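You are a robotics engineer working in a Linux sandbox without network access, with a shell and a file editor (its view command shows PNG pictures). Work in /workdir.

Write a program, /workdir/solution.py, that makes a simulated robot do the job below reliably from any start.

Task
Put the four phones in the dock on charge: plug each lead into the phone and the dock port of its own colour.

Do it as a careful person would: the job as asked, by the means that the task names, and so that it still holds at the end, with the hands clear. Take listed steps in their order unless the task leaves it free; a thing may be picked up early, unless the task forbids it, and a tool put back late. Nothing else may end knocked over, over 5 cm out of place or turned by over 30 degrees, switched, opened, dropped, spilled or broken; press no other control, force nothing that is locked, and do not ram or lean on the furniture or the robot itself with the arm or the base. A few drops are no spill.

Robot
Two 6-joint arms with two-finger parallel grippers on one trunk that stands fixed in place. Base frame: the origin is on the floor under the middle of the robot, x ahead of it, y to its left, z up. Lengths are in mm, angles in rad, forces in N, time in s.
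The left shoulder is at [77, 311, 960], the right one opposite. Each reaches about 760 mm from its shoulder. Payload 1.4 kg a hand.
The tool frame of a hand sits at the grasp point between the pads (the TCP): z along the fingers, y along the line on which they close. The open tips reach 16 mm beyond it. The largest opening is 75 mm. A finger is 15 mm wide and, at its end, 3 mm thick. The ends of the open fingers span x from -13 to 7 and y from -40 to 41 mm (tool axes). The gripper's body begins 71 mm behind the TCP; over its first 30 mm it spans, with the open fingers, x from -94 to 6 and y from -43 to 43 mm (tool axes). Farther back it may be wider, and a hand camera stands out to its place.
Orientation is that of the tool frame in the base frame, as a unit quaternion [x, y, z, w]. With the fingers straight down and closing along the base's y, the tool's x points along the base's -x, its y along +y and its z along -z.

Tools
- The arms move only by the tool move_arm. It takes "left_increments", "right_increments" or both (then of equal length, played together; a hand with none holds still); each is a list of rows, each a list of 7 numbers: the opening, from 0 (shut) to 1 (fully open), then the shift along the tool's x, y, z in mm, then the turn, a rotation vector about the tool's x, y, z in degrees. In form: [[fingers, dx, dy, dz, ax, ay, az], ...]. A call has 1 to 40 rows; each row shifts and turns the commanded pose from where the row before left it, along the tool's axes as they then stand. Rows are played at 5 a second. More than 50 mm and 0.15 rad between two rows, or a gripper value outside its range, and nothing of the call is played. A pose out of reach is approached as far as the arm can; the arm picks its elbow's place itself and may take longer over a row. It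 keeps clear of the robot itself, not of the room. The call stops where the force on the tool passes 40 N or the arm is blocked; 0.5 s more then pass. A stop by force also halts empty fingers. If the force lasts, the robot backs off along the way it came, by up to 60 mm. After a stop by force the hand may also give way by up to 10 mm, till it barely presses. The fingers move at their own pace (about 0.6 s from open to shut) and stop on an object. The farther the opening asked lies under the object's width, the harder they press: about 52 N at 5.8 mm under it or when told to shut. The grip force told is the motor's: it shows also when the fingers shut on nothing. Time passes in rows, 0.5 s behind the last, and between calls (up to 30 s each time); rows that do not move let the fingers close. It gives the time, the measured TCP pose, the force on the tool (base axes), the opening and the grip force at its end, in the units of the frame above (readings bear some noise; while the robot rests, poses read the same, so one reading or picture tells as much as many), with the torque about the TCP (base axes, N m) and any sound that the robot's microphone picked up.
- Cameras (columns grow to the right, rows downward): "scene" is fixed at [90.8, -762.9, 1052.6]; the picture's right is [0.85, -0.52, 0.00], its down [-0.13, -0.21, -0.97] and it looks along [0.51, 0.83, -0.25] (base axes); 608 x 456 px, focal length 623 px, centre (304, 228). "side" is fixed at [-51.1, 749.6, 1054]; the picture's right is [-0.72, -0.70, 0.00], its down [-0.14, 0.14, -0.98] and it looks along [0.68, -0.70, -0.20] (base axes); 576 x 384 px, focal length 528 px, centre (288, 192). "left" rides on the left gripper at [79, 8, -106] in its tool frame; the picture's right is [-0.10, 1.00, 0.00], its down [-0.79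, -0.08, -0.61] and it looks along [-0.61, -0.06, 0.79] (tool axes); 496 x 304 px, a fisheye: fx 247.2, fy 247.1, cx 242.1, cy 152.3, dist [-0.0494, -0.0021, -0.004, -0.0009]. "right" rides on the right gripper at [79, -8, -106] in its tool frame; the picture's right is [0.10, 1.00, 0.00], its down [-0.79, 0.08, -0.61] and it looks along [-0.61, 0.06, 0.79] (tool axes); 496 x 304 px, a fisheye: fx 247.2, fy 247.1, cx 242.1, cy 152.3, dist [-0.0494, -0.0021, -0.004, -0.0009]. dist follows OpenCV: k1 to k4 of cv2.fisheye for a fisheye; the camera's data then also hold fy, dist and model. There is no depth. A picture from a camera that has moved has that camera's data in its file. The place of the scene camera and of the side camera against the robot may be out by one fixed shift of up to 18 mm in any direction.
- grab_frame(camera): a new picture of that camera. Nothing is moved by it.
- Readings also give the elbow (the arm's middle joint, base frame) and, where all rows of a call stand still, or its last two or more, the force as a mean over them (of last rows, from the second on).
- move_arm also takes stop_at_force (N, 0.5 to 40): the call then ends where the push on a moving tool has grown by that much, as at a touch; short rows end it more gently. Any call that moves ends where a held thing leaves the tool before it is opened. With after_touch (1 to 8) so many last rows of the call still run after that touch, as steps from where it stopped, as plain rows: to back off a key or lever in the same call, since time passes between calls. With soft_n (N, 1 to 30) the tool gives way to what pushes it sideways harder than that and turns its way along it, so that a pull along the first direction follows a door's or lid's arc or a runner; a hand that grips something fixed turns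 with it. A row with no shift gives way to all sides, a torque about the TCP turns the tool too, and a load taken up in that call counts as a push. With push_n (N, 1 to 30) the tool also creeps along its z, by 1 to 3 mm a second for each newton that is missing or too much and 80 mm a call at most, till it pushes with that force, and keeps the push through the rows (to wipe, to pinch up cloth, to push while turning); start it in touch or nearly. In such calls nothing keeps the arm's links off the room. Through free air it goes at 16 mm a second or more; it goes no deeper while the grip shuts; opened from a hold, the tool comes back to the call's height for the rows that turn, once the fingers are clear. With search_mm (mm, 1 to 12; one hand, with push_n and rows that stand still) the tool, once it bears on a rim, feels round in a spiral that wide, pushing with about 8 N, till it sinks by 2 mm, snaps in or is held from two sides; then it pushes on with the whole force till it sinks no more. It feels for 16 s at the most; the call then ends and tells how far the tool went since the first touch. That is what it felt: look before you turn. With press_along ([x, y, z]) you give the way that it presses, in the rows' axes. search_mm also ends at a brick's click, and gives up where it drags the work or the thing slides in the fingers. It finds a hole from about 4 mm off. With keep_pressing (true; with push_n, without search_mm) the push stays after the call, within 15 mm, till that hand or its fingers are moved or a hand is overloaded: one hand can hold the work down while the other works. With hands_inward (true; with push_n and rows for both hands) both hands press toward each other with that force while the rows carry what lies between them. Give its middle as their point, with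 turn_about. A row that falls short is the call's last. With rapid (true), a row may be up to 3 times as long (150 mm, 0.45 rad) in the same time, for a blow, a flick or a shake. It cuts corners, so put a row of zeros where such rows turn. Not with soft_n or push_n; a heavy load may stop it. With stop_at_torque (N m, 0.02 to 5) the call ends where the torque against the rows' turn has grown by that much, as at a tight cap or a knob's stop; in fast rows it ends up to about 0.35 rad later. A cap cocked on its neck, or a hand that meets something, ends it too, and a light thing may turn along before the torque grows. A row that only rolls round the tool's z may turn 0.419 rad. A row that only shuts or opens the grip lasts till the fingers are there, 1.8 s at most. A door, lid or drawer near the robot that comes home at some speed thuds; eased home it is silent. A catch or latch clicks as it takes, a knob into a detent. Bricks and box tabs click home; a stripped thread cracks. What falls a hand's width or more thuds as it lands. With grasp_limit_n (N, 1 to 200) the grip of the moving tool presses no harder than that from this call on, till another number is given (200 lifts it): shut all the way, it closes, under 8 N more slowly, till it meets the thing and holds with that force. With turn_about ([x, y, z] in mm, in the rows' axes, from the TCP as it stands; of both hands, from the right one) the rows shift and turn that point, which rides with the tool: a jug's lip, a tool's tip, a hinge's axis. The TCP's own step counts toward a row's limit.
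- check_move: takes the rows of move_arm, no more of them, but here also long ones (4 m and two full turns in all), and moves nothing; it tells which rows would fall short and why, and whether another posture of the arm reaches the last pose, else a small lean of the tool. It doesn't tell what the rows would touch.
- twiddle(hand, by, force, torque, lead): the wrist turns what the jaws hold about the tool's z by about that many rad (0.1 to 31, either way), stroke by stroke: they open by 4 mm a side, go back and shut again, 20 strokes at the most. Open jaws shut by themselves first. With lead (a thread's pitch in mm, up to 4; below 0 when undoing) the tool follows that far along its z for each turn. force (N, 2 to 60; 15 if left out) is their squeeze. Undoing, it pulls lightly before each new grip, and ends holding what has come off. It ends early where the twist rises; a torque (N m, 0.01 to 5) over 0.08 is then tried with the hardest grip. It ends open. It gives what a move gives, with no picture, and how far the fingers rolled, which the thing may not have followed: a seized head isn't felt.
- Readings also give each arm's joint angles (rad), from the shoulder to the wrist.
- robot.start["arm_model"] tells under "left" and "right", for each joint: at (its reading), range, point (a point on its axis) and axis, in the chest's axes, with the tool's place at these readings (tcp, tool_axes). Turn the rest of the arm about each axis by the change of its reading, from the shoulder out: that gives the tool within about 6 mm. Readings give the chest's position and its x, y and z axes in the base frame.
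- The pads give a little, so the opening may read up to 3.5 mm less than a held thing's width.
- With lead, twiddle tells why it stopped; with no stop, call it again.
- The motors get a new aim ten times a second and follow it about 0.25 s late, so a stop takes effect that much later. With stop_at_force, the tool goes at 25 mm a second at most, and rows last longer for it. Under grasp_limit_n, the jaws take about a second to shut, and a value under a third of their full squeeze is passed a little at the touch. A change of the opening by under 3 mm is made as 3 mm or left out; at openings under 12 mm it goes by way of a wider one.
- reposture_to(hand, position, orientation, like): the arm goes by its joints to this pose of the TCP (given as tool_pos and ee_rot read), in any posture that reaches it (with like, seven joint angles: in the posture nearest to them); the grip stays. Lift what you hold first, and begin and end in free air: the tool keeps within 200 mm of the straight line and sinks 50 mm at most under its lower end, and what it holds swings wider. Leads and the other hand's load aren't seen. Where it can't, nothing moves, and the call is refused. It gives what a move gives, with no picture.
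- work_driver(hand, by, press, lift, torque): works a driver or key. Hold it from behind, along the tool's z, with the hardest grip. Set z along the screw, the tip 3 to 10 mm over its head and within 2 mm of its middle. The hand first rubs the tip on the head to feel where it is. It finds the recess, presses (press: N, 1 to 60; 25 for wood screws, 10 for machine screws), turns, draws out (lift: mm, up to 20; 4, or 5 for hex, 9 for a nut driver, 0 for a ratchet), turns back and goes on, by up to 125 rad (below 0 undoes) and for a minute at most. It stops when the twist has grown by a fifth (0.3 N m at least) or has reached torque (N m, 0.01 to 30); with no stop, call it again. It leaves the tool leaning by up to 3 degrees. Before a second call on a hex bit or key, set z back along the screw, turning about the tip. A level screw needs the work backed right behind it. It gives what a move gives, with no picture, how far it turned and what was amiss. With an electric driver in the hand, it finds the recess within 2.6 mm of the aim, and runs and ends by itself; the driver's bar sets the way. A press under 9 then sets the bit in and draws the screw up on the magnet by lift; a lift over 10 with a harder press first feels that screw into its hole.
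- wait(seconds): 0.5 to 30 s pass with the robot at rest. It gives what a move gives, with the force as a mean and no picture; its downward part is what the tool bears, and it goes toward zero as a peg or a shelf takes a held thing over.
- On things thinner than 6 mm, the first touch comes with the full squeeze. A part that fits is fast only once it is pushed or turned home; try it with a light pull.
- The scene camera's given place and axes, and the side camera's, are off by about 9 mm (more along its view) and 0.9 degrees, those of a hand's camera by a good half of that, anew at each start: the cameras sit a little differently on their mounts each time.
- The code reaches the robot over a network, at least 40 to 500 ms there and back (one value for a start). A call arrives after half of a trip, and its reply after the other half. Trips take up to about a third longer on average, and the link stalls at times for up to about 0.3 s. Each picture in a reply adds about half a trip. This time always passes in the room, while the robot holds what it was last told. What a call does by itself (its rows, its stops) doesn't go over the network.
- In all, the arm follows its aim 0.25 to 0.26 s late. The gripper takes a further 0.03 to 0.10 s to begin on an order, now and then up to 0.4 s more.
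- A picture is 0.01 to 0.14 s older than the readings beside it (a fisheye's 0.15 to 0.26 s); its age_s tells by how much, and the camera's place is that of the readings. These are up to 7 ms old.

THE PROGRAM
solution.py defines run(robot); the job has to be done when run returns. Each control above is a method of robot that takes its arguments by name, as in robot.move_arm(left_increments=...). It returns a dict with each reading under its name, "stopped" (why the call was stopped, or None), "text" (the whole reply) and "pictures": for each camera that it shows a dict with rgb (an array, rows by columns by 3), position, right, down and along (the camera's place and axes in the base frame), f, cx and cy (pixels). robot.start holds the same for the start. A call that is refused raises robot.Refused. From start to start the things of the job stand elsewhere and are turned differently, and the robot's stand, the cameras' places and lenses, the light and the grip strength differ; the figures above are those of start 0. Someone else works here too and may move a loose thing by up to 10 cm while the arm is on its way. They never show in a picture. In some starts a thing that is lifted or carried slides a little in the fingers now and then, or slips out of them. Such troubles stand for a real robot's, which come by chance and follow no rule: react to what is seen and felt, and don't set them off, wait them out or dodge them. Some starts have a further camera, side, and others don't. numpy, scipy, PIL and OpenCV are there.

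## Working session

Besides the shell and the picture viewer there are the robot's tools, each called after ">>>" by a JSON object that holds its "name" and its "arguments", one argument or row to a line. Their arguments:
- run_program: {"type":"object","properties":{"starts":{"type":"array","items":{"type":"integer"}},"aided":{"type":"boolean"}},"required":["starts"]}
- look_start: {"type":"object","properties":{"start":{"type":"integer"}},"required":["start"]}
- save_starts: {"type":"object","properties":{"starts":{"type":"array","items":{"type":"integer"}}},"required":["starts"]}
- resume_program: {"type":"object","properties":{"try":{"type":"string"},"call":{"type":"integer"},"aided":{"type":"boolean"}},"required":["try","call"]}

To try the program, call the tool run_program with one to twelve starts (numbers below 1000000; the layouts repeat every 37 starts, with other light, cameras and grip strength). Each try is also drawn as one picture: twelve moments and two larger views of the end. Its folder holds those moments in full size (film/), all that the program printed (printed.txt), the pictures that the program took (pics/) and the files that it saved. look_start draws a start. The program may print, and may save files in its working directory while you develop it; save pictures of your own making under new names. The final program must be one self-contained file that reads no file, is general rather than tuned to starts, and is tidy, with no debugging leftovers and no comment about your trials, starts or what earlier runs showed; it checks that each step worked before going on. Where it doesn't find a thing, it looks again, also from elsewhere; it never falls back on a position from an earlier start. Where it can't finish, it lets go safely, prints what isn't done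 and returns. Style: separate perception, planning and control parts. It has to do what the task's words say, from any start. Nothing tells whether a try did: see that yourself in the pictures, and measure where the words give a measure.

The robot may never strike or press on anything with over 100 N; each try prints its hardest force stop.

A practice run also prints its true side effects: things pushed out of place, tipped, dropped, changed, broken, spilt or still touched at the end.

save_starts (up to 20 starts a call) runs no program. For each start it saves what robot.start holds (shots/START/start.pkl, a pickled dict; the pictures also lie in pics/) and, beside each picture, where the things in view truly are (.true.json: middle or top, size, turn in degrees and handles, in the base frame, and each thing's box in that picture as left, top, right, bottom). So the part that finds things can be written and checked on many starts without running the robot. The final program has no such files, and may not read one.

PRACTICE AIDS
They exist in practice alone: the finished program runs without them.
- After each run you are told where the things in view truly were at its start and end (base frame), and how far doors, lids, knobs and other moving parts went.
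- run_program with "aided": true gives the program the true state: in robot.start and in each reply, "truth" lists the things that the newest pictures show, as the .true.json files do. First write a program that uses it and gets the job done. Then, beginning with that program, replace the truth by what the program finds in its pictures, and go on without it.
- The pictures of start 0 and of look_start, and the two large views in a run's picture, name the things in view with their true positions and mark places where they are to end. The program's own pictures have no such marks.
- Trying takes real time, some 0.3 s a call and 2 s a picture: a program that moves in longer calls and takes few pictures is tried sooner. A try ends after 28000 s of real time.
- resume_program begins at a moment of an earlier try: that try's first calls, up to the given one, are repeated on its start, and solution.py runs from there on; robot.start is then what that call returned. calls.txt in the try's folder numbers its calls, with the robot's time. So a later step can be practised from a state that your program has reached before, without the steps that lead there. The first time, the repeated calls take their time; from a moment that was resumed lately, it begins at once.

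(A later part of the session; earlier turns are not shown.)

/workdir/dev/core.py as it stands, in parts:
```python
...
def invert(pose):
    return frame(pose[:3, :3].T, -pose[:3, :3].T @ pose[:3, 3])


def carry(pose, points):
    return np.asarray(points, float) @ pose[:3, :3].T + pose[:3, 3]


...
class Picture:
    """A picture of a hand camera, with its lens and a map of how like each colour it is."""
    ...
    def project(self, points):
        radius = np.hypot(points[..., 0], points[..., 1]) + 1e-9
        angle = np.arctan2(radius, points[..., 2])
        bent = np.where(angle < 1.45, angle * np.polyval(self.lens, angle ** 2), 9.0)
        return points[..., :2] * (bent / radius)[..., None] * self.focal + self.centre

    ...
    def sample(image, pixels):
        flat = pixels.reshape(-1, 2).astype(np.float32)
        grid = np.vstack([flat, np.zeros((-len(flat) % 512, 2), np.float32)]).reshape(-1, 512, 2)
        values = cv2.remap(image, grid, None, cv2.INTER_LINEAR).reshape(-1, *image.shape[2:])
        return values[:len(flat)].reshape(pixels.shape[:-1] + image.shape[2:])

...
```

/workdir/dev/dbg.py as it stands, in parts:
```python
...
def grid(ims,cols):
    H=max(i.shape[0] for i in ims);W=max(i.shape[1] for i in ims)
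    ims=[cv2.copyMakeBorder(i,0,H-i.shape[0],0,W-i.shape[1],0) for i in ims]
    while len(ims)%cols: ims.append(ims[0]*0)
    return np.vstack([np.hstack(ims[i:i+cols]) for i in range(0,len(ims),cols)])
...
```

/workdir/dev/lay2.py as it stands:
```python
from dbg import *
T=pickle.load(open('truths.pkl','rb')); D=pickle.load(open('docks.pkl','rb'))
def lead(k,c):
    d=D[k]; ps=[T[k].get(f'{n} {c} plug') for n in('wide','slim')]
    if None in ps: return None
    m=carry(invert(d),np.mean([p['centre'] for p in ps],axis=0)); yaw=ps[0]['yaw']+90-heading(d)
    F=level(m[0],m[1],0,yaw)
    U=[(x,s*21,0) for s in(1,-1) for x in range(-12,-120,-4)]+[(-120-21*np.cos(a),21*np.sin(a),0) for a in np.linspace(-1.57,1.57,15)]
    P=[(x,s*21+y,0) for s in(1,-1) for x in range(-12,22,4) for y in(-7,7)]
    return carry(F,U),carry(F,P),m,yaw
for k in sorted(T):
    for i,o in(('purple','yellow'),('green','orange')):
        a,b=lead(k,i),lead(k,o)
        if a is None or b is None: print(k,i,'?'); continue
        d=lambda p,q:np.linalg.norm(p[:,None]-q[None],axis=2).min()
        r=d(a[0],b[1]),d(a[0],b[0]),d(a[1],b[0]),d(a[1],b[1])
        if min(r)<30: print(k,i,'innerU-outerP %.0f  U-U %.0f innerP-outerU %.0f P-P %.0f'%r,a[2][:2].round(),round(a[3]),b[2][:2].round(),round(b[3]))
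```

```bash
cd /workdir; cat src/f_job.py; sed -n 185,235p src/b_perception.py
```

```text
# ======================================================================================
# The job
# ======================================================================================

# The inner leads go first, so that no plug is carried past the plugs of another lead.
SLOT_ORDER = (1, 0, 2, 3)
ROUNDS, TRIES_A_ROUND = 3, 10
# How far a dock that stands too near the robot may be pushed back.
DOCK_LEEWAY = 25.0
# How far a plug may seem to stand out; more is allowed once it has been pressed home, as phones have some play.
HOME_TOLERANCE, LATCHED_TOLERANCE = 1.5, 3.2


class Job:
    """Each arm plugs in the leads on its side while the other holds the dock."""

    def __init__(self, robot):
        self.dock = Dock()
        self.left, self.right = Arm(robot, "left", self.dock), Arm(robot, "right", self.dock)
        self.left.partner, self.right.partner = self.right, self.left
        self.takers, self.plugged = {}, set()
        self.tried, self.combs = [], 0

    def own_arm(self, slot):
        return self.left if DOCK_PORTS_Y[slot] > 0 else self.right

    def loose(self, slot):
        return [shape for shape in (WIDE, SLIM) if (slot, shape) not in self.plugged]

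    def find_dock(self):
        for arm in (self.left, self.right):
            locate_dock(arm)
            park(arm)

    def make_room(self):
        home = self.left.calibration.dock
        for _ in range(2):
            distance = min(plan_room([self.own_arm(slot) for slot in range(4)]), DOCK_LEEWAY - apart(home, self.left.calibration.dock))
            if distance < 8:
                return
            with self.attempt():
                push_dock_back(self.left, distance)
                self.find_dock()

    def get_ready(self):
        """Find the dock and give each port to the arm on its side, unless only the other one reaches it."""
        self.right.fly_near(hand_pose((330, -400, 230), 0, 10))
        self.find_dock()
        self.make_room()
        for slot, shape in itertools.product(range(4), (WIDE, SLIM)):
            own = self.own_arm(slot)
            self.takers[slot, shape] = next((arm for arm in (own, own.partner) if serves(arm, shape, port_pose(slot, shape))), own)

    def look_for_lead(self, arm, slot, sightings, near=None):
        """Look ahead, or at a plug near the hand, and bring the sightings of a lead's lying plugs up to date.

        Returns the likeliest of them by shape.
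        """
        picture = arm.look()
        middle, radius = (near.pose[:3, 3], 110) if near else (arm.camera[:3, 3] + 140 * X_AXIS, 260)
        bench = BenchMap(picture, arm.camera, self.dock.boxes(), middle, radius)
        seen = find_plugs(picture, arm.camera, bench, self.dock.paints[slot], self.loose(slot))
        sightings[:] = merge_sightings(sightings, seen, bench)
        return {plug.shape: plug for plug in best_reading(sightings, lambda plug: plug.quality - 0.37 + 60 / plug.distance)}

    def grips(self, arm, slot, known, fussy):
        """The ways to go on with a lead's lying plugs, the best first; None for those that don't work.

        The plug next to the dock should go ahead: the other then trails without making a loop.
        A plug that is the other arm's to take is only brought within its reach.
        """
        plugs, movable = sorted(known.values(), key=lambda plug: abs(plug.pose[1, 3])), []
        for plug, uncrowded in itertools.product(plugs, (True, False) if fussy else (False,)):
            taker, port = self.takers[slot, plug.shape], port_pose(slot, plug.shape)
            if taker is arm:
                yield plan_grip(arm, plug, port, uncrowded)
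                if not arm.can_reach(*route(arm.hand, port_approach(plug.shape, port, GRIP_TILTS[plug.shape][-1], 4))):
                    continue
            elif is_easy(taker, plug.shape, flat(plug.pose, plug.shape.height / 2)):
                return
            movable.append((arm, taker, plug, [other for other in plugs if other is not plug], uncrowded))
            yield plan_shift(*movable[-1])
            yield plan_draw(*movable[-1], PULL)
        yield from (plan_draw(*move, HOOK) for move in movable)

    def is_worth_trying(self, grip):
        return grip is not None and sum(old.kind == grip.kind and coincide(old.plug, grip.plug) for old in self.tried) < 2

    def approach_lead(self, arm, slot, fussy):
        """Find a lead's loose plugs and hover over the best grip. Returns it, or None."""
        sightings, poses = [], survey_poses(DOCK_PORTS_Y[slot], len(self.loose(slot)) == 1)
        park(arm.partner)
        for pose in poses:
            arm.fly_near(pose)
            known = self.look_for_lead(arm, slot, sightings)
            for _ in range(5):
                if len(known) < len(self.loose(slot)) and pose is not poses[-1]:
                    break
                grip = next(filter(self.is_worth_trying, self.grips(arm, slot, known, fussy)), None)
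                if grip is None:
                    return None
                arm.fly(shifted(grip.hand, HOVER_HEIGHT * Z_AXIS), grip.opening)
                if grip.kind in (PLUG_IN, SHIFT):
                    known = self.look_for_lead(arm, slot, sightings, grip.plug)
                    grip = follow_plug(arm, grip, known.get(grip.plug.shape))
                if grip:
                    return grip
        return None

    def let_go_in_port(self, slot, shape):
        arm = self.takers[slot, shape]
        self.dock.occupied.add((slot, shape))
        arm.set_opening(shape.width + 8)
        park(arm.partner)
        arm.move(shifted(arm.hand, HOVER_HEIGHT * Z_AXIS), speed=60)

    def plug_in(self, slot, shape, held):
        arm, port, snaps = self.takers[slot, shape], port_pose(slot, shape), self.dock.snaps
        try:
            arm.move(*plan_carry(arm, shape, held, port))
            check_hold(arm, shape)
            hold_dock(arm.partner, port[1, 3])
            insert(arm, shape, self.dock.paints[slot], held, port)
        except Trouble:
            if arm.width > 2:
                put_down(arm, plan_rest(arm, shape, held, port))
            raise
        if self.dock.snaps > snaps:
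            self.dock.latched.add((slot, shape))
        self.let_go_in_port(slot, shape)

    def push_home(self, slot, shape, out):
        """Push a plug home that stands out of its port by this much."""
        arm, port = self.takers[slot, shape], port_pose(slot, shape)
        hold_dock(arm.partner, port[1, 3])
        try:
            push_in(arm, shape, grasp_in_port(arm, shape, shifted(port, -out * X_AXIS)), port, STRAIGHT_PUSHES)
            self.dock.latched.add((slot, shape))
        finally:
            self.let_go_in_port(slot, shape)

    def stand_out(self, slot, shape):
        """Look how far a plug stands out of its port: 0 if it is home, None if it is not seen in the port."""
        arm, port = self.takers[slot, shape], port_pose(slot, shape)
        tolerance, views = (LATCHED_TOLERANCE, 1) if (slot, shape) in self.dock.latched else (HOME_TOLERANCE, 2)
        outs, sighted = [], False
        park(arm.partner)
        for pose in port_views(arm.sign, port[1, 3]):
            arm.fly_near(pose)
            with contextlib.suppress(Trouble):
                picture, sighted = sight_dock(arm), True
                out = find_seated_plug(picture, invert(arm.sighting.pose), shape, self.dock.paints[slot], port)
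                outs += [] if out is None else [out]
            if sum(out < tolerance for out in outs) >= views:
                return 0
        if not sighted:
            raise Trouble("the dock is not where it was")
        return max(np.median(outs), tolerance) if outs else None

    def verify(self, slot, shape):
        """See whether a plug is home, and push it home if it stands out."""
        out = self.stand_out(slot, shape)
        self.plugged.discard((slot, shape))
        if out:
            self.push_home(slot, shape, out)
            out = self.stand_out(slot, shape)
        if out is None:
            self.dock.occupied.discard((slot, shape))
        elif out == 0:
            self.plugged.add((slot, shape))

    def verify_all(self):
        self.dock.popped = False
        for slot, shape in sorted(self.plugged):
            with self.attempt():
                self.verify(slot, shape)

    def recover(self):
        """Bring both hands clear, and find the dock anew if it has moved."""
        for arm in (self.left, self.right):
            park(arm)
        self.left.fly_near(hand_pose((-30, 100, 150), 0, 5))
        dock = self.left.calibration.dock
        self.left.look(2.0)
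        sighted = self.left.sighting is not None
        park(self.left)
        if not sighted or apart(dock, self.left.calibration.dock) > 5:
            self.find_dock()

    @contextlib.contextmanager
    def attempt(self):
        """Tell of a step that goes wrong, and get ready to go on."""
        try:
            yield
        except Trouble as trouble:
            print(f"Setback: {trouble}.")
            self.recover()

    def use(self, arm, slot, grip):
        """Do what a grip was planned for, from just above it."""
        self.tried.append(grip)
        if grip.kind == PLUG_IN:
            self.plug_in(slot, grip.plug.shape, pick_up(arm, grip))
            self.verify(slot, grip.plug.shape)
        elif grip.kind == HOOK:
            rake(arm, [grip.hand, *grip.way[1:-1]])
        else:
            (pick_up if grip.kind == SHIFT else pinch_cord)(arm, grip)
            put_down(arm, grip.way)

    def comb_out(self, slot):
        """Bring out the loose end of a lead whose other end is plugged in. Returns whether there was a way to."""
        arm = self.own_arm(slot)
        way = next((plan_comb(arm, slot, shape) for shape in (WIDE, SLIM) if (slot, shape) in self.plugged), None)
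        if way is None or self.combs >= 2:
            return False
        self.combs += 1
        park(arm.partner)
        arm.fly(shifted(way[0], HOVER_HEIGHT * Z_AXIS), 0)
        rake(arm, way)
        return True

    def advance(self, slot, fussy):
        """Plug in one end of a lead, or move it so that this can be done. Returns whether there was a way to."""
        for shape in self.loose(slot):
            if (slot, shape) in self.dock.occupied:
                self.verify(slot, shape)
                return True
        for arm in dict.fromkeys([self.own_arm(slot)] + [self.takers[slot, shape] for shape in self.loose(slot)]):
            grip = self.approach_lead(arm, slot, fussy)
            if grip:
                self.use(arm, slot, grip)
                return True
        return self.comb_out(slot)

    def connect(self, slot):
        """Plug in both ends of a lead, as far as that can be done now."""
        self.tried, self.combs, tries = [], 0, 0
        for _ in range(TRIES_A_ROUND):
            if self.dock.popped:
                self.verify_all()
            loose = len(self.loose(slot))
            with self.attempt():
                if not loose or not self.advance(slot, tries < 2):
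                    return
            tries = tries + 1 if len(self.loose(slot)) == loose else 0

    def work(self):
        self.get_ready()
        for _ in range(ROUNDS):
            for slot in SLOT_ORDER:
                self.connect(slot)
            self.verify_all()
            if len(self.plugged) == 8:
                return

    def finish(self):
        """Take the hands clear and tell what is left undone."""
        for arm in (self.left, self.right):
            with contextlib.suppress(Trouble):
                park(arm)
        for slot in range(4):
            lead = f"the {COLOURS[self.dock.paints[slot]]} lead" if self.dock.paints else f"lead {slot + 1}"
            for shape in self.loose(slot):
                print(f"Not done: the {shape.name} plug of {lead} is not in its port.")


def run(robot):
    job = Job(robot)
    try:
        job.work()
    except (Trouble, robot.Refused) as trouble:
        print(f"Giving up: {trouble}.")
    job.finish()
    place(values) is the model's pose in the camera, and the values are expected to be zero
    within spread. outline is an Outline, or a function of the camera's place in the model.
    """
    spread = np.asarray(spread, float)
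    values = np.zeros(len(spread)) if start is None else np.array(start, float)
    for reach in reaches:
        pose = place(values)
        edges = outline(invert(pose)[:3, 3]) if callable(outline) else outline
        found, across, good, seen = find_edges(picture, pose, edges, reach, masked, callable(outline))
        points, found, across = edges.points[good], found[good], across[good]
        noise = max(0.4, reach / 4)

        def misfit(trial):
            return ((picture.project(carry(place(trial), points)) - found) * across).sum(axis=1) / noise

        for _ in range(4):
            error = misfit(values)
            slopes = np.stack([(misfit(values + 0.01 * step) - error) / 0.01 for step in np.eye(len(values))], axis=1)
            weighted = slopes.T / (1 + error ** 2)
            information = weighted @ slopes / 2
            values -= np.linalg.solve(information + np.diag(spread ** -2), weighted @ error / 2 + values / spread ** 2)
    errors, count = np.abs(misfit(values)) * noise, max(1, seen.sum())
    inliers = int((errors < 0.7).sum())
    return Fit(values, place(values), information, inliers, inliers / count, np.exp(-2 * errors ** 2).sum() / count)


def find_camera_mount(pictures, given_mount):
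    """Where the camera truly sits on the hand, from pictures of the wide open fingers."""
    outline = fingertip_outline(FULL_OPENING)
    lateral = np.arange(-15, 15.1, 1.5)
    shifts = np.array(list(itertools.product(lateral, lateral, np.arange(-27, 27.1, 3))))
    to_camera = invert(given_mount)
    rim = carry(to_camera, outline.points)[None] - shifts[:, None]
    outward = 1.3 * outline.outward @ to_camera[:3, :3].T
    lens = pictures[0]
    inside, outside = lens.project(rim - outward), lens.project(rim + outward)
    score = 0
    for picture in pictures:
        light = np.log(picture.brightness + 10)
        score = score + np.clip(picture.sample(light, outside) - picture.sample(light, inside), -0.3, 0.7).sum(axis=1)
    start = np.r_[shifts[score.argmax()], 0, 0, 0]
    fits = [fit_outline(picture, outline, lambda v: invert(given_mount @ twist(v)), [8, 8, 15, 0.4, 0.4, 0.4],
                        start, masked=False) for picture in pictures]
    best = max(fit.share for fit in fits)
    good = [fit.values for fit in fits if fit.share > 0.8 * best]
    return given_mount @ twist(np.median(good, axis=0)) if best > 0.8 else None


def dock_marks():
    """Points that show the colour of a slot (positive weight) or must not: x, y, z, slot, weight."""
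    marks = []
```

```bash
cd /workdir/dev; cat harness.py; cat stub_main.py; cat x16.py; cat res.sh sum.sh s.sh; ls; ls /workdir /workdir/runs* | head -80
```

```text
"""dev only: wraps the robot and the program's steps to log them"""
import sys,pickle,time,traceback,functools
sys.path.insert(0,'/workdir/dev')
import core
from core import *
np.set_printoptions(precision=1,suppress=True,linewidth=220)
OUT=[None]; SPY=[None]; KEEP=[True]
def P(*a):
    if OUT[0] is None: OUT[0]=open('out.txt','w')
    print(*a,file=OUT[0],flush=True)
class Spy:
    def __init__(s,robot):
        s.robot=robot; s.start=robot.start; s.Refused=robot.Refused; s.n=0; s.T={}; s.last=robot.start; s.upd(robot.start); s.t0=time.time(); s.pics=0; SPY[0]=s
    def upd(s,r):
        for t in r.get('truth',[]): s.T[t['name']]=t
    def __getattr__(s,name):
        f=getattr(s.robot,name)
        def g(**k):
            r=f(**k); s.n+=1; s.upd(r)
            if 'left_tool_pos' in r: s.last=r
            if r.get('stopped') or 'out of reach' in r['text'] and name=='move_arm': P('   !!',s.n,r.get('stopped'),[l for l in r['text'].split('\n') if 'reach' in l])
            if name=='check_move' and 'fall short' in r['text']: P('      check',s.n,r['text'][:160].replace('\n',' '))
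            if True:
                for l in r['text'].split('\n'):
                    if 'sound' in l or 'heard' in l: P('      ',s.n,l[:120])
            return r
        return g
    def show(s,name):
        t=s.T.get(name); d=s.T.get('charging dock')
        if not t or not d: return None
        D=level(*d['centre'][:2],720,d['yaw']+90)@level(-72,0,0)
        return carry(invert(D),t['centre']).round(0),round((t.get('yaw',0)-d['yaw']+180)%360-180),t.get('tilt')
def dump(name,obj):
    pickle.dump(obj,open(name+'.pkl','wb'))
def keep(arm,picture,tag,**more):
    dump('%03d_%s'%(arm.robot.n,tag),dict(data=picture.data,hand=arm.hand,mount=arm.mount,width=arm.width,read=arm.read,angles=arm.angles,truth=dict(arm.robot.T),dock=arm.calibration.dock,paints=arm.dock.paints,occupied=[(s,h.name) for s,h in arm.dock.occupied],load=arm.load,doubt=arm.calibration.doubt(arm.angles),**more))
_init=Picture.__init__
def init(self,data): _init(self,data); self.data=data
Picture.__init__=init
def pose6(T): return np.r_[T[:3,3],Rotation.from_matrix(T[:3,:3]).as_euler('ZYX',degrees=True)]
def hand6(H): return np.r_[H[:3,3],Rotation.from_matrix(H[:3,:3]@np.diag([-1,1,-1])).as_euler('ZYX',degrees=True)]
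def freeze(name,job,**more):
    arms=[job.left,job.right]; r=arms[0].robot
    for a in arms: a.robot=None
    job.tried=[]
    dump(name,dict(job=job,n=r.n,**more))
    for a in arms: a.robot=r
    P('frozen',name,'at call',r.n)
def thaw(path,spy):
    d=pickle.load(open(path,'rb')); j=d['job']
    for a in (j.left,j.right): a.robot=spy
    j.plugged,j.dock.occupied,j.dock.latched=({(s,WIDE if sh==WIDE else SLIM) for s,sh in S} for S in (j.plugged,j.dock.occupied,j.dock.latched))
    if not hasattr(j,'takers'): j.takers={(s,h):j.own_arm(s) for s in range(4) for h in (WIDE,SLIM)}
    j.tried=[]; j.combs=0; j.dock.popped=False
    spy.n=d['n']; return d
def wrap(owner,name,after=None,before=None):
    if not hasattr(owner,name): return
    f=getattr(owner,name)
    @functools.wraps(f)
    def g(*a,**k):
        if before: before(*a,**k)
        try: r=f(*a,**k)
        except Trouble as e:
            if not getattr(e,'told',0): P(SPY[0].n,'TROUBLE in',name,e); e.told=1
            raise
        if after: after(r,*a,**k)
        return r
    setattr(owner,name,g)
N=lambda:SPY[0].n
def lead_truth(paint): return {sh.name:SPY[0].show(f'{sh.name} {COLOURS[paint]} plug') for sh in (WIDE,SLIM)}
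CTX={}
def instrument():
    look=Arm.look
    def look2(a,*x,**k):
        H=a.hand; p=look(a,*x,**k); CTX['jump']=untwist(invert(H)@a.hand)
        if KEEP[0]: keep(a,p,a.side,sighted=a.sighting is not None)
        CTX['sight']=a.sighting and (a.sighting.inliers,round(float(a.sighting.share),2))
        if np.abs(CTX['jump']).max()>4 or a.sighting is None: P('     look',N(),a.side,hand6(a.hand).round(0),CTX['jump'],CTX['sight'])
        return p
    Arm.look=look2
    fp=core.fit_plug
    def fp2(*a,**k):
        r=fp(*a,**k); CTX.setdefault('fits',[]).append(r); return r
    core.fit_plug=fp2
    def clear(*a,**k): CTX['fits']=[]
    def shares(): s=[round(float(f.share),2) for f,_ in CTX['fits']]; return s if len(s)<5 else (s[0],max(s))
    wrap(core,'locate_dock',lambda r,a:P(N(),'located',a.side,a.calibration.state[:10],untwist(invert(a.given_mount)@a.mount)[:3]))
    wrap(core,'find_plugs',lambda r,p,c,b,paint,sh:P('  ',N(),'plugs',COLOURS[paint],[(l.shape.name,pose6(l.pose)[:4].round(0),round(float(l.quality),2),round(l.distance)) for l in r]))
    def told(r,nm,pl,f):
        if r is None or r.way: P('  ',N(),'plan',nm,pl.shape.name,'fussy' if f else '',*([None] if r is None else [hand6(r.hand).round(0),r.opening,hand6(r.way[-1]).round(0)]))
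        else: P('  ',N(),'grip',hand6(r.hand).round(0),r.opening)
    wrap(core,'plan_grip',lambda r,a,pl,o,f:told(r,'grip',pl,f))
    wrap(core,'plan_shift',lambda r,a,t,pl,o,f:told(r,'shift',pl,f))
    wrap(core,'plan_draw',lambda r,a,t,pl,o,f,k:told(r,k,pl,f))
    wrap(core,'plan_comb',lambda r,a,s,h:P('  ',N(),'plan comb',r and [hand6(w).round(0) for w in r]))
    wrap(core,'rake',lambda r,a,w:P(N(),'raked',hand6(a.hand),a.force))
    wrap(Job,'get_ready',lambda r,j:P(N(),'takers',''.join(a.side[0] for a in j.takers.values())))
    wrap(core,'plan_room',lambda r,*a:P(N(),'room',r))
    wrap(core,'push_dock_back',lambda r,a,d:P(N(),'pushed dock',*([SPY[0].T['charging dock']['centre']] if SPY[0].T else [])))
    wrap(core,'touch_bench',lambda r,a,h:P('  ',N(),'touch',hand6(a.hand),'aim',hand6(h)[:2],a.force))
    wrap(core,'pick_up',lambda r,a,g:P(N(),'picked',g.plug.shape.name,'w',a.width,untwist(invert(flat(g.plug.pose,g.plug.shape.height/2))@g.hand@r)[[0,2,4]],shares()),clear)
    def tipinfo(a,shape,held,aim): return pose6(invert(aim)@a.hand@held@level(shape.tip,0,0))
    def tr(a,shape,aim):
        slot=int(np.argmin([abs(port_pose(k,shape)[1,3]-aim[1,3]) for k in range(4)]))
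        return [SPY[0].show(f'{shape.name} {COLOURS[a.dock.paints[slot]]} plug')] if SPY[0].T else []
    wrap(core,'find_held_plug',lambda r,p,m,shape,paint,held:P('  ',N(),'in hand',None if r is None else untwist(invert(held)@r)[[0,2,4]],*([SPY[0].show(f'{shape.name} {COLOURS[paint]} plug')] if SPY[0].T else [])))
    wrap(core,'plan_carry',lambda r,a,shape,held,*x:P('  ',N(),'carry',[pose6(h@held)[:3].round(0) for h in r]))
    wrap(core,'hold_dock',lambda r,a,y:P(N(),'hold',hand6(a.hand),a.force))
    wrap(core,'line_up',lambda r,a,shape,held,aim:P('  ',N(),'lined up',tipinfo(a,shape,held,aim),CTX['sight'],a.force,*tr(a,shape,aim)))
    def prepush(a,shape,held,aim,pu): CTX['push']=(shape,held,aim)
    def pushed(r,a,shape,held,aim,pu): CTX['push']=None; P('  ',N(),'pushed',r,a.force,*tr(a,shape,aim))
    wrap(core,'push_in',pushed,prepush)
    def looked(r,a,*x,**k):
        if CTX.get('push'):
            shape,held,aim=CTX['push']; P('      ',N(),'tip',tipinfo(a,shape,held,aim),'F',a.force,*tr(a,shape,aim))
    wrap(Arm,'look',looked)
    for n in ('insert','examine_plug','grasp_in_port','check_hold','sight_dock','close_on'): wrap(core,n)
    wrap(core,'put_down',lambda r,a,way:P(N(),'put down',hand6(way[-1])))
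    wrap(core,'pinch_cord',lambda r,a,g:P(N(),'pinched',a.width))
    def settled(r,a,*x,**k):
        if CTX.get('push'):
            shape,held,aim=CTX['push']; P('      ',N(),'tip~',tipinfo(a,shape,held,aim)[:3],'F',a.force)
    wrap(Arm,'settle',settled)
    wrap(core,'find_seated_plug',lambda r,p,c,shape,paint,port:P(N(),'seated',shape.name,COLOURS[paint],r and round(r,1),shares(),*([lead_truth(paint)] if SPY[0].T else [])),clear)
    wrap(Job,'approach_lead'); wrap(Job,'recover',None,lambda j:(P('-- recover'),CTX.update(push=None)))
    wrap(Job,'connect',None,lambda j,slot,*a,**k:j.loose(slot) and (P('== connect',slot,'t',round(time.time()-SPY[0].t0)),freeze('job%03d'%N(),j)))
    wrap(Job,'finish',lambda r,j:P('FINISHED',len(j.plugged),'calls',N(),'clock',SPY[0].last['clock']))
import sys; sys.path.insert(0,'/workdir/dev')
from harness import *
def run(robot):
    robot=Spy(robot); instrument()
    try: core.run(robot)
    except Exception: P(traceback.format_exc())
    P('time',time.time()-robot.t0)
from harness import *
def state(robot,paint):
    robot.grab_frame(camera='scene')
    T=robot.T
    return {k.split()[0]:(v['centre'],v.get('yaw')) for k,v in T.items() if k in('charging dock','orange phone','yellow phone') or k in (f'wide {COLOURS[paint]} plug',f'slim {COLOURS[paint]} plug') or k==f'{COLOURS[paint]} lead'}
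def view(job,arm,slot):
    arm.fly_near(hand_pose((100,arm.sign*290,120),0,5)); job.look_for_lead(arm,slot,[])
def go(job,robot,slot,x,distance,up):
    arm=job.own_arm(slot); side=arm.sign; way=-side*Y_AXIS
    view(job,arm,slot); P(state(robot,slot))
    touching=hand_at(level(x,side*(DOCK_HALF_WIDTH+3),26),10,-side*25)
    P('clear',clearance(carry(touching,hand_hull(0)),DOCK_BOXES),carry(touching,[0,0,-50]))
    before=shifted(touching,-8*way)
    P(arm.can_reach(*route(arm.hand,before)))
    arm.fly(at_height(before,75),0); arm.look()
    arm.move(before,speed=60); arm.settle(before); arm.brace()
    force,aim,pushed=6*way,3.0,0.0
    while pushed<distance and force@way<32:
        arm.press(shifted(touching,aim*way),force+up*(force@way)*Z_AXIS)
        pushed=max(0,(arm.hand[:3,3]-touching[:3,3])@way-3)
        step=np.clip(pushed+3-aim,0,3); aim+=step
        P(robot.n,hand6(arm.hand),force,arm.force,state(robot,slot))
        force=force+2.0*(step<1.5)*way
    arm.ease_off((pushed-4)*way)
    view(job,arm,slot); P(state(robot,slot))
def brief(robot,paint):
    s=state(robot,paint); return [s[k][0] for k in ('orange','yellow',COLOURS[paint],'wide') if k in s]
def lift(job,robot,slot,x,distance):
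    arm=job.own_arm(slot); other=arm.partner
    pose={}
    for a in (other,arm):
        side=a.sign; way=-side*Y_AXIS
        pose[a]=touching=hand_at(level(x,side*(DOCK_HALF_WIDTH+3),22),10,-side*50)
        before=shifted(touching,-8*way)
        P(a.can_reach(*route(a.hand,before)))
        a.fly(at_height(before,75),0); a.look()
        a.move(before,speed=60); a.settle(before); a.brace()
    def pr(a,f,up=0,dy=0,dz=0): a.press(shifted(pose[a],(0,dy,dz)),-a.sign*f*Y_AXIS+up*Z_AXIS)
    def log(*t): P(robot.n,*t,hand6(arm.hand)[:3],arm.force,hand6(other.hand)[:3],other.force,brief(robot,slot))
    for f in (6,12,17):
        pr(other,f); pr(arm,f); log(f)
    for up in (3,6,8,10,12,14,16):
        pr(arm,17,up,0,3); log('up',up)
        if arm.hand[2,3]>36: break
    for d in np.arange(5,distance+1,5):
        pr(other,13,0,-arm.sign*d); pr(arm,19,up,-arm.sign*d,5); log('d',d)
    for f in (12,):
        pr(other,f,0,-arm.sign*d); pr(arm,f,0,-arm.sign*d)
    for a in (arm,other): a.ease_off((0,-arm.sign*d+4*a.sign,0))
    park(other)
    view(job,arm,slot); P(state(robot,slot))
def low(job,robot):
    arm=job.right
    for p,yaw,tilt in (((110,-205,22),75,50),((130,-200,16),60,50),((40,-205,20),70,50)):
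        h=hand_pose(p,yaw,tilt); ok=arm.can_reach(*route(arm.hand,h)); P(ok)
        if ok: arm.fly(h,75); arm.look(); P(robot.n,arm.camera[:3,3]); arm.move(shifted(h,(0,-10,60)))
def lift2(job,robot,slot,x,distance,F=18,UP=(3,6,9,12,14,16,18)):
    arm=job.own_arm(slot); other=arm.partner
    pose,point={},{}
    for a,opening,roll in ((other,0,30),(arm,75,40)):
        side=a.sign; way=-side*Y_AXIS
        point[a]=np.array([0,side*opening/2,0.])
        pose[a]=touching=hand_at(level(x,side*(DOCK_HALF_WIDTH+(0 if opening else 3)),22),18,-side*roll)@frame(origin=-point[a])
        before=shifted(touching,-8*way)
        P(a.can_reach(*route(a.hand,before)),clearance(carry(before,hand_hull(opening)),DOCK_BOXES))
        a.fly(shifted(before,(0,0,45)),opening); a.look()
        a.move(before,speed=60); a.settle(before); a.brace()
    def pr(a,f,up=0,dy=0,dz=0): a.press(shifted(pose[a],(0,dy,dz)),-a.sign*f*Y_AXIS+up*Z_AXIS,point[a])
    def log(*t): P(robot.n,*t,carry(arm.hand,point[arm]),arm.force,hand6(other.hand)[:3],other.force,brief(robot,slot))
    for f in (6,12,F):
        pr(other,f); pr(arm,f); log(f)
    z0=carry(arm.hand,point[arm])[2]
    for up in UP:
        pr(arm,F,up,0,0); log('up',up)
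        if carry(arm.hand,point[arm])[2]>z0+12: break
    for d in np.arange(5,distance+1,5):
        pr(other,F-6,0,-arm.sign*d); pr(arm,F+3,up,-arm.sign*d,0); log('d',d)
    for f in (12,):
        pr(arm,f,0,-arm.sign*d); pr(other,f,0,-arm.sign*d)
    for a in (arm,other): a.ease_off((0,-arm.sign*d+4*a.sign,0))
    park(other)
    view(job,arm,slot); P(state(robot,slot))
#!/bin/bash
# res.sh RUN CALL "python statement on job": write a solution.py that goes on from a frozen job
cat > /workdir/solution.py <<X
import sys; sys.path.insert(0,'/workdir/dev')
from harness import *
def run(robot):
    robot=Spy(robot); instrument()
    job=thaw('/workdir/runs/$1/job%03d.pkl'%$2,robot)['job']
    try:
        $3
    except Exception: P(traceback.format_exc())
    P('time',time.time()-robot.t0)
X
#!/bin/bash
# sum.sh PREFIX: one line a run
for d in /workdir/runs/$1*; do f=$d/out.txt; [ -f $f ] || continue
echo "$(basename $d) $(grep FINISHED $f | cut -c1-60) picks $(grep -c '^[0-9]* picked' $f) shifts $(grep -c 'put down' $f) pushF $(grep -c 'pushed False' $f) $(grep -c Traceback $f | sed 's/^0$//')"
grep "TROUBLE" $f | sed 's/TROUBLE in //' | cut -c1-90 | head -${N:-8} | sed 's/^/      /'; done
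#!/bin/bash
# s.sh RUN from to: very short log, repeated lines dropped
bash /workdir/dev/log.sh "$@" | grep -v "in hand\|lined up\| hold \|heard\|frozen\|located" | sed "s/'//g; s/\[ /[/g; s/\. / /g; s/\.,/,/g; s/\.\]/]/g; s/[()]//g" | awk '{k=$0; sub(/^ *[0-9]+ /,"",k); if(!(k in seen) || $1+0>seen[k]+60) print; seen[k]=$1+0}'
__pycache__
build.sh
core.py
core_old.py
crop.py
dbg.py
docks.pkl
e1.py
e2.py
e3.py
e4.py
e5.py
ed.py
ev.pkl
ev.py
evshow.py
exp1.py
exp_push.py
fit.py
full.sh
harness.py
hues.pkl
hues.py
kin.py
lay.py
lay2.py
lay3.py
log.sh
mkset.py
mont.py
off.py
old_core.py
old_perception1.py
probe2.py
q1.py
q2.py
r1.py
r2.py
r3.py
r4.py
r5.py
r6.py
r7.py
r8.py
r9.py
raw.py
res.sh
s.sh
set.pkl
sheet.py
shots.py
stub_main.py
stub_ready.py
sum.sh
summ.py
t1.py
t10.py
t11.py
t12.py
t13.py
t14.py
t15.py
t16.py
t17.py
t18.py
t19.py
t2.py
t3.py
t4.py
t5.py
t6.py
t7.py
t8.py
t9.py
truths.pkl
u1.py
u10.py
u11.py
u2.pkl
u2.py
u3.py
u4.py
u5.py
u6.py
u7.py
u8.py
u9.py
vis.py
w1.py
w2.py
w3.py
w4.py
w6.py
w7.py
w8.py
w9.py
x1.py
x15.py
x16.py
x2.py
x3.py
x4.py
xlib.py
/workdir:
bak
dev
pics
runs
shots
solution.py
src
start0
v

/workdir/runs:
003_start4
004_start10
005_start10
005_start29
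005_start31
006_start10
007_start29
008_start10
009_start10
010_start10
011_start10
012_start10
013_start10
014_start0
014_start16
014_start2
014_start20
014_start28
014_start36
014_start4
014_start5
014_start6
015_start0
016_start4
017_start10
018_start1
018_start10
018_start3
019_start1
020_start1
020_start10
020_start3
020_start5
021_start5
022_start1
022_start17
022_start29
022_start3
022_start32
022_start5
023_start1
023_start17
023_start29
023_start3
023_start32
023_start5
024_start29
025_start1
025_start29
025_start32
025_start5
026_start29
027_start0
027_start14
027_start15
027_start17
027_start29
027_start3
028_start15
028_start29
029_start15
030_start14
030_start29
030_start6
031_start11
031_start13
031_start16
031_start2
```

```bash
cd /workdir/dev; cat log.sh full.sh; W=200 bash s.sh 041_start57 40 400 | head -90; ls ../runs/041_start57 | grep -v "^[0-9]" ; cat shots.py off.py
```

```text
#!/bin/bash
# log.sh RUN [from to]: the short log
grep -v "look \|touch\| tip \| tip~ \|[0-9] grip \|  check " /workdir/runs/$1/out.txt | sed 's/array//g; s/  */ /g; s/np.float64//g' | awk -v a=${2:-0} -v b=${3:-99999} '{n=$1+0; if(n>0)c=n; if(c>=a&&c<=b)print}' | cut -c1-${W:-170}
#!/bin/bash
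sed 's/array//g; s/  */ /g; s/np.float64//g' /workdir/runs/$1/out.txt | awk -v a=${2:-0} -v b=${3:-99999} '{n=$1+0; if($1=="look"||$1=="check"||$1=="!!")n=$2+0; if(n>0)c=n; if(c>=a&&c<=b)print}' | cut -c1-${W:-190}
50 room 0
50 takers llllrrrr
== connect 1 t 49
 53 plugs purple [slim, [166, 271, 4, -12], 0.92, 332, wide, [174, 313, 4, -11], 0.91, 339]
 56 plugs purple [slim, [167, 269, 4, -12], 0.82, 162, wide, [175, 311, 4, -13], 0.94, 166]
63 picked slim w 11.8 [-0.1 -1.1 0.2] 0.85, 0.85
 64 carry [[165, 270, 22], [165, 270, 22], [-51, 250, 22], [-51, 41, 22], [-21, 41, 22], [-21, 41, 33]]
 93 pushed True [-3.9 1.3 2.4] [-13, 41, 51], 0, 90
105 seated slim purple -0.3 1.0, 1.0 {wide: [10, 258, 5], 46, 86, slim: [-13, 41, 51], 0, 90}
 108 plugs purple [wide, [21, 269, 4, 46], 0.92, 312]
 108 plan grip wide fussy None
 109 plan shift wide fussy None
 112 plan pull wide fussy [-19 226 0 46 -18 0] 16.0 [-110 154 0 46 -18 0]
119 pinched 1.3
-- recover
 144 plugs purple []
 172 plan comb [[-52, 11, 0, 0, -30, 0], [-52, 220, 0, 0, -30, 0], [20, 341, 0, 0, -30, 0]]
180 raked [-14.5 283.7 26 4.4 -22 -16.7] [-0.3 0.9 -1.3]
185 seated slim purple None 0.17, 0.17 {wide: [-137, 135, -714], -31, 84, slim: [-149, -30, -715], -9, 96}
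188 seated slim purple None 0.18, 0.22 {wide: [-137, 135, -714], -31, 84, slim: [-149, -30, -715], -9, 96}
== connect 0 t 272
 221 plugs yellow [slim, [54, 266, 3, -22], 0.81, 271, wide, [54, 359, 4, -0], 0.69, 281]
 224 plugs yellow [slim, [54, 264, 2, -25], 0.8, 165, wide, [55, 359, 3, -4], 0.84, 161]
232 picked slim w 11.8 [-1 -0.9 -0.2] 0.88, 0.88
 233 carry [[52, 266, 22], [52, 266, 22], [-51, 250, 22], [-51, 123, 22], [-21, 123, 22], [-21, 123, 33]]
 256 pushed True [-5.8 0 5.5] [-14, 124, 51], 0, 89
268 seated slim yellow -0.6 1.0, 1.0 {wide: [-49, 287, 4], 54, 90, slim: [-14, 124, 51], 0, 90}
 271 plugs yellow [wide, [-40, 299, 4, 55], 0.84, 274]
 274 plugs yellow [wide, [-38, 300, 3, 54], 0.89, 168]
283 picked wide w 14.7 [-0.5 -1.1 0.2] 0.89, 0.89
 284 carry [[-40, 299, 22], [-23, 205, 22], [-23, 205, 22]]
 318 pushed True [-3.1 1.4 0.8] [-14, 165, 22], 0, 90
330 seated wide yellow -0.6 1.0, 1.0 {wide: [-14, 165, 22], 0, 90, slim: [-14, 124, 51], 0, 91}
== connect 2 t 419
 335 plugs green [slim, [15, -217, 4, -5], 0.44, 267]
 338 plugs green []
 344 plugs green [wide, [14, -215, 4, 2], 0.66, 286, slim, [16, -257, 4, 2], 0.86, 304]
 347 plugs green [slim, [17, -258, 4, 1], 0.64, 174, wide, [16, -215, 3, 2], 0.89, 169]
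355 picked wide w 14.7 [0.5 -0.9 -0.4] 0.8, 0.8
 356 carry [[15, -216, 22], [15, -250, 22], [-53, -250, 22], [-53, -123, 22], [-23, -123, 22], [-23, -123, 22]]
 384 pushed True [-0.3 0.3 4.8] [-13, -83, 22], 0, 89
396 seated wide green -0.4 0.92, 0.92 {wide: [-13, -83, 22], 0, 90, slim: [-44, -245, 4], -47, 90}
 399 plugs green [slim, [-37, -254, 4, -47], 0.74, 290]
calls.txt
film
film.png
job050.pkl
job218.pkl
job330.pkl
job453.pkl
job615.pkl
job664.pkl
out.txt
pics
printed.txt
solution.py
from dbg import *
run,out,cols,k=sys.argv[1],sys.argv[2],int(sys.argv[3]),float(sys.argv[4])
ims=[]
for n in sys.argv[5:]:
    r=run
    if ':' in n: r,n=n.split(':'); r=run.split('_start')[0]+'_start'+r
    f=sorted(glob.glob(f'/workdir/runs/{r}/[0-9]*_*t.pkl'),key=lambda f:abs(int(f.split('/')[-1].split('_')[0])-int(n)+.1))[0]
    p,d=kept(f); im=canvas(p,k); cv2.putText(im,r[4:]+' '+f.split('/')[-1][:-4],(3,16),0,.55,(0,0,255),2); ims.append(im)
cv2.imwrite('/workdir/v/'+out,grid(ims,cols))
"""offline planning on a frozen job and a kept picture"""
from dbg import *
import harness
from harness import hand6,pose6
class Fake:
    n=0
    def check_move(s,**k): return {'text':''}
def scene(run,jobn,picn,slot):
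    j=harness.thaw(f'../runs/{run}/job{jobn:03d}.pkl',Fake())['job']
    p,d=kept(glob.glob(f'../runs/{run}/{picn:03d}_*t.pkl')[0])
    j.dock.occupied={(s,WIDE if n=='wide' else SLIM) for s,n in d['occupied']}
    arm=j.left if slot<2 else j.right
    arm.angles=d['angles']; arm.read=arm.command=d['read']
    cam=d['hand']@d['mount']
    b=BenchMap(p,cam,j.dock.boxes(),cam[:3,3]+140*X_AXIS,260)
    return j,arm,p,cam,b,find_plugs(p,cam,b,j.dock.paints[slot],j.loose(slot))
```

```bash
cd /workdir/dev; python shots.py 041_start57 a.png 2 1.5 53 108 115 144; ls ../runs/041_start57/film
```

```text
00_0s.png
01_39s.png
02_89s.png
03_133s.png
04_190s.png
05_269s.png
06_419s.png
07_576s.png
08_714s.png
09_849s.png
10_1057s.png
11_1202s.png
```

View /workdir/v/a.png

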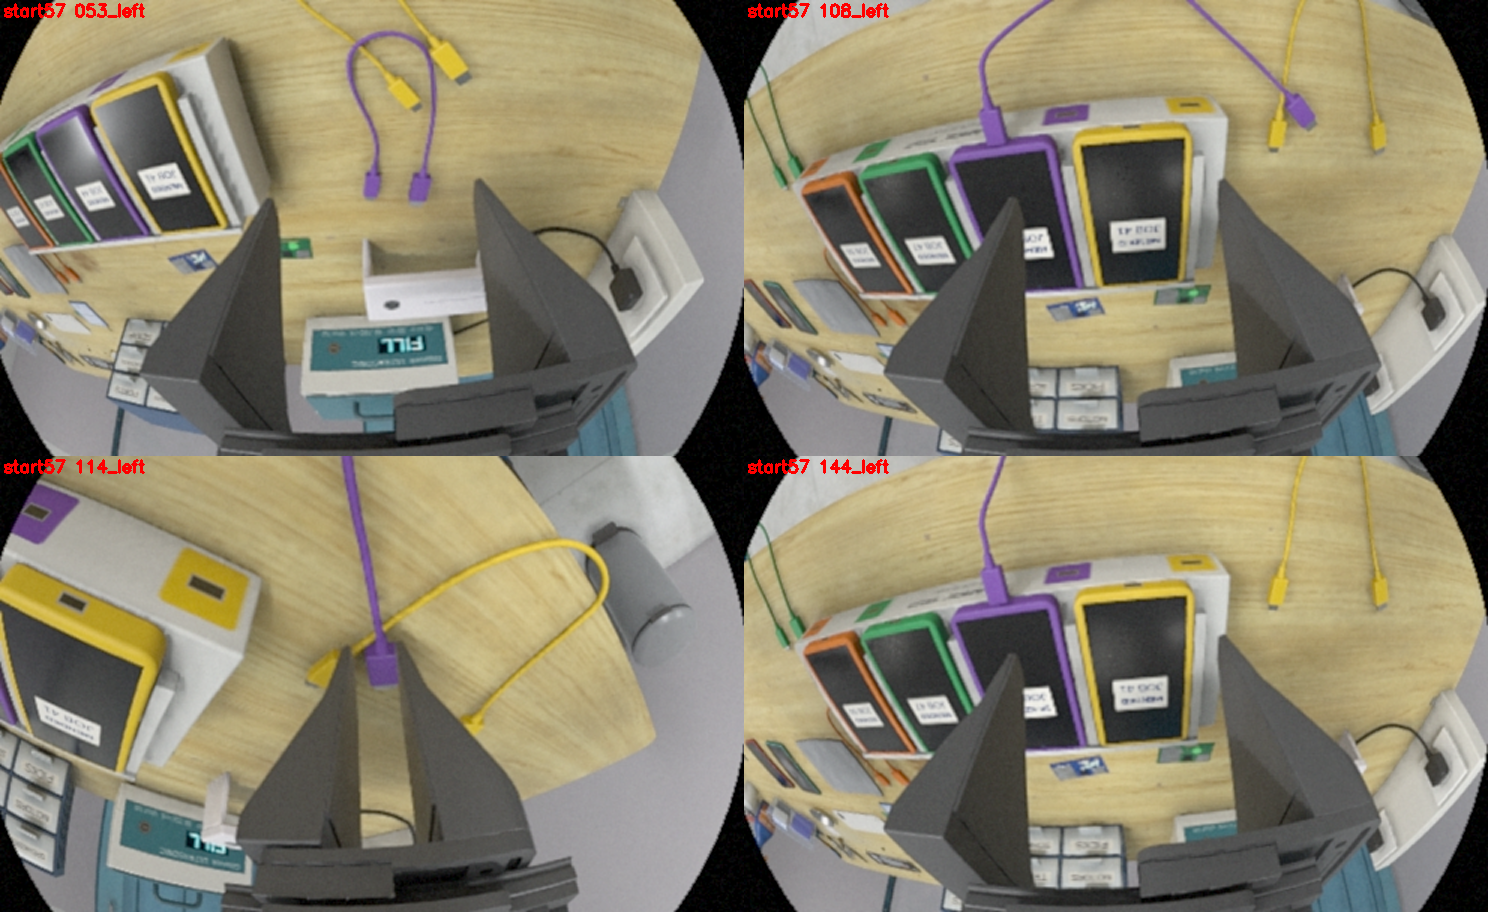

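```bash
cd /workdir/dev; cat dbg.py; cat lay3.py; python - <<'E'
import json,glob
f=sorted(glob.glob('/workdir/shots/20/pics/*.true.json'))
print(f)
d=json.load(open(f[0]))
print(type(d), d.keys() if isinstance(d,dict) else '')
for t in (d['things'] if isinstance(d,dict) and 'things' in d else d): print(str(t)[:200])
E
ls /workdir/shots
```

```text
import sys,pickle,json,glob,time
sys.path.insert(0,'/workdir/dev')
from core import *
np.set_printoptions(precision=2,suppress=True,linewidth=220)
def read_hand(r,h): return frame(Rotation.from_quat(r[h+'_ee_rot']).as_matrix(),r[h+'_tool_pos'])@frame(origin=TIP_CORNER)
def views(run):
    L=pickle.load(open(run+'/log.pkl','rb')); out=[]; TT={}
    for k,r in L:
        for t in r.get('truth',[]): TT.setdefault(t['name'],t)
        if k!='pic': last=r; continue
        for c,p in r['pictures'].items():
            if c in('left','right'): out.append((c,p,last))
    return L[0][1],TT,out
def true_dock(TT):
    t=TT['charging dock']; return level(*t['centre'][:2],720,t['yaw']+90)@level(-72,0,0)
def true_plug(t,shape): return level(*t['centre'][:2],720+shape.height/2,t['yaw']+90)@level((45 if shape is WIDE else 40)/2-shape.tip,0,0)
def canvas(pic,k,gamma=.7): return cv2.resize((255*(pic.rgb/255)**gamma).astype(np.uint8),None,fx=k,fy=k,interpolation=cv2.INTER_CUBIC)[...,::-1].copy()
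def dots(im,uv,k,col=(255,255,255),r=12):
    for u in uv:
        if np.abs(u).max()<2000: cv2.circle(im,tuple(np.int32(((u+.5)*k-.5)*16)),r,col,-1,cv2.LINE_AA,4)
def grid(ims,cols):
    H=max(i.shape[0] for i in ims);W=max(i.shape[1] for i in ims)
    ims=[cv2.copyMakeBorder(i,0,H-i.shape[0],0,W-i.shape[1],0) for i in ims]
    while len(ims)%cols: ims.append(ims[0]*0)
    return np.vstack([np.hstack(ims[i:i+cols]) for i in range(0,len(ims),cols)])
def load_pic(path):
    d=json.load(open(path[:-4]+'.json')); d['rgb']=cv2.imread(path)[...,::-1].copy(); return Picture(d)
def kept(path):
    d=pickle.load(open(path,'rb')); p=Picture(d['data']); p.hide_fingers(invert(d['mount']),d['width']); return p,d
def zoom(pic,centre,half,k,marks=(),gamma=.5):
    x0,y0=int(centre[0]-half[0]),int(centre[1]-half[1])
    im=cv2.warpAffine((255*(pic.rgb/255)**gamma).astype(np.uint8),np.array([[k,0,-k*x0+(k-1)/2],[0,k,-k*y0+(k-1)/2]],float),(2*half[0]*k,2*half[1]*k),flags=cv2.INTER_CUBIC)[...,::-1].copy()
    for uv,col in marks: dots(im,np.asarray(uv)-(x0,y0),k,col,20)
    return im
def plug_marks(pic,pose,shape,paint,masked=False):
    o=plug_outline(shape,paint,invert(pose)[:3,3]); f,a,g,s=find_edges(pic,pose,o,3,masked,True)
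    return [(pic.project(carry(pose,o.points)),(255,255,255)),(f[g],(0,255,0))]
exec(open('lay2.py').read().split('for k in sorted')[0])
for k in sorted(T):
    for c in ('purple','green','yellow','orange'):
        a=lead(k,c)
        if a is None: continue
        def depth(p): return np.minimum(np.minimum(185-np.abs(p[:,1]),p[:,0]),144-p[:,0])
        du,dp=depth(a[0]),depth(a[1])
        if max(du.max(),dp.max())>-8:
            i=du.argmax(); print(k,c,'cord depth %.0f at'%du.max(),a[0][i,:2].round(),'n inside',(du>0).sum(),'plug depth %.0f'%dp.max(),'mid',a[2][:2].round(),round(a[3]),[ (n[0],t['centre'][2]) for n,t in T[k].items() if 'phone' in n and t['centre'][2]>760])
['/workdir/shots/20/pics/000_left.true.json', '/workdir/shots/20/pics/000_right.true.json', '/workdir/shots/20/pics/000_scene.true.json', '/workdir/shots/20/pics/000_side.true.json']
<class 'dict'> dict_keys(['time_s', 'things'])
{'name': 'yellow lead', 'centre': [476.0, 276.0, 722.0], 'corners': [[425.0, 264.0, 722.0], [449.0, 235.0, 722.0], [543.0, 298.0, 724.0], [516.0, 330.0, 724.0]], 'top_z': 724.0, 'box': [134, 156, 189,
{'name': 'wide yellow plug', 'centre': [533.0, 343.0, 724.0], 'size': [16.0, 9.0, 45.0], 'yaw': -54.0, 'tilt': 90, 'foot_top_z': [720.0, 729.0], 'box': [188, 189, 207, 203]}
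{'name': 'slim yellow plug', 'centre': [558.0, 309.0, 724.0], 'size': [13.0, 8.0, 40.0], 'yaw': -54.0, 'tilt': 90, 'foot_top_z': [720.0, 728.0]}
{'name': 'purple lead', 'centre': [563.0, 304.0, 723.0], 'corners': [[517.0, 318.0, 724.0], [521.0, 277.0, 726.0], [625.0, 284.0, 724.0], [630.0, 326.0, 724.0]], 'top_z': 726.0, 'box': [185, 192, 201,
{'name': 'wide purple plug', 'centre': [652.0, 322.0, 724.0], 'size': [16.0, 9.0, 45.0], 'yaw': -101.0, 'tilt': 90, 'foot_top_z': [720.0, 729.0], 'box': [197, 223, 205, 234]}
{'name': 'slim purple plug', 'centre': [644.0, 280.0, 724.0], 'size': [13.0, 8.0, 40.0], 'yaw': -101.0, 'tilt': 90, 'foot_top_z': [720.0, 728.0]}
{'name': 'green lead', 'centre': [421.0, -237.0, 722.0], 'corners': [[372.0, -221.0, 721.0], [375.0, -258.0, 721.0], [489.0, -254.0, 724.0], [483.0, -212.0, 724.0]], 'top_z': 724.0, 'box': [4, 156, 27
{'name': 'wide green plug', 'centre': [505.0, -211.0, 724.0], 'size': [16.0, 9.0, 45.0], 'yaw': -86.0, 'tilt': 90, 'foot_top_z': [720.0, 729.0], 'box': [26, 186, 34, 196]}
{'name': 'slim green plug', 'centre': [508.0, -252.0, 724.0], 'size': [13.0, 8.0, 40.0], 'yaw': -86.0, 'tilt': 90, 'foot_top_z': [720.0, 728.0], 'box': [22, 187, 29, 197]}
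{'name': 'orange lead', 'centre': [674.0, -229.0, 722.0], 'corners': [[623.0, -218.0, 722.0], [632.0, -254.0, 722.0], [744.0, -238.0, 724.0], [733.0, -197.0, 724.0]], 'top_z': 724.0}
{'name': 'wide orange plug', 'centre': [755.0, -193.0, 724.0], 'size': [16.0, 9.0, 45.0], 'yaw': -80.0, 'tilt': 90, 'foot_top_z': [720.0, 729.0], 'box': [69, 237, 78, 245]}
{'name': 'slim orange plug', 'centre': [763.0, -235.0, 724.0], 'size': [13.0, 8.0, 40.0], 'yaw': -80.0, 'tilt': 90, 'foot_top_z': [720.0, 728.0], 'box': [64, 237, 72, 245]}
0
1
10
11
12
13
14
15
16
17
18
19
2
20
21
22
23
24
25
26
27
28
29
3
30
31
32
33
34
35
36
4
5
6
7
8
9
```

```bash
cd /workdir/dev; cat > edge.py <<'E'
from dbg import *
import os,re
runs={}
for d in sorted(glob.glob('../runs/0[234]*_start*')):
    n=len(glob.glob(d+'/[0-9]*_*t.pkl')); k=int(d.split('start')[1])%37
    if n>runs.get(k,(0,))[0]: runs[k]=(n,d)
ims=[]
x,y=np.meshgrid(np.arange(20,-161,-2.),np.arange(450,-451,-2.),indexing='ij')
pts=np.dstack([x,y,0*x])
for k in sorted(runs):
    acc=[]
    fs=sorted(glob.glob(runs[k][1]+'/[0-9]*_*t.pkl'))
    for f in fs:
        d=pickle.load(open(f,'rb'))
        if not d['sighted'] : continue
        cam=d['hand']@d['mount']
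        if cam[2,3]<110: continue
        p=Picture.__new__(Picture); data=d['data']
        p.focal=np.array([data['f'],data.get('fy',data['f'])]); p.centre=np.array([data['cx'],data['cy']]); p.lens=np.r_[np.array(data['dist'])[::-1],1.]
        uv=p.project(carry(invert(cam),pts))
        ok=(uv[...,0]>20)&(uv[...,0]<470)&(uv[...,1]>1)&(uv[...,1]<150)
        im=Picture.sample(data['rgb'].astype(np.float32),uv); im[~ok]=np.nan
        acc.append(im)
    import warnings; warnings.simplefilter('ignore')
    m=np.nan_to_num(np.nanmedian(acc,axis=0)).astype(np.uint8)[...,::-1].copy()
    for xx in (0,-50,-100): m[(20-xx)//2,::4]=(0,0,255)
    cv2.putText(m,str(k),(3,16),0,.55,(0,0,255),2)
    ims.append(m)
cv2.imwrite('/workdir/v/a.png',grid(ims,3))
E
time python edge.py
```

```text
real	0m34.292s
user	0m27.262s
sys	0m5.045s
```

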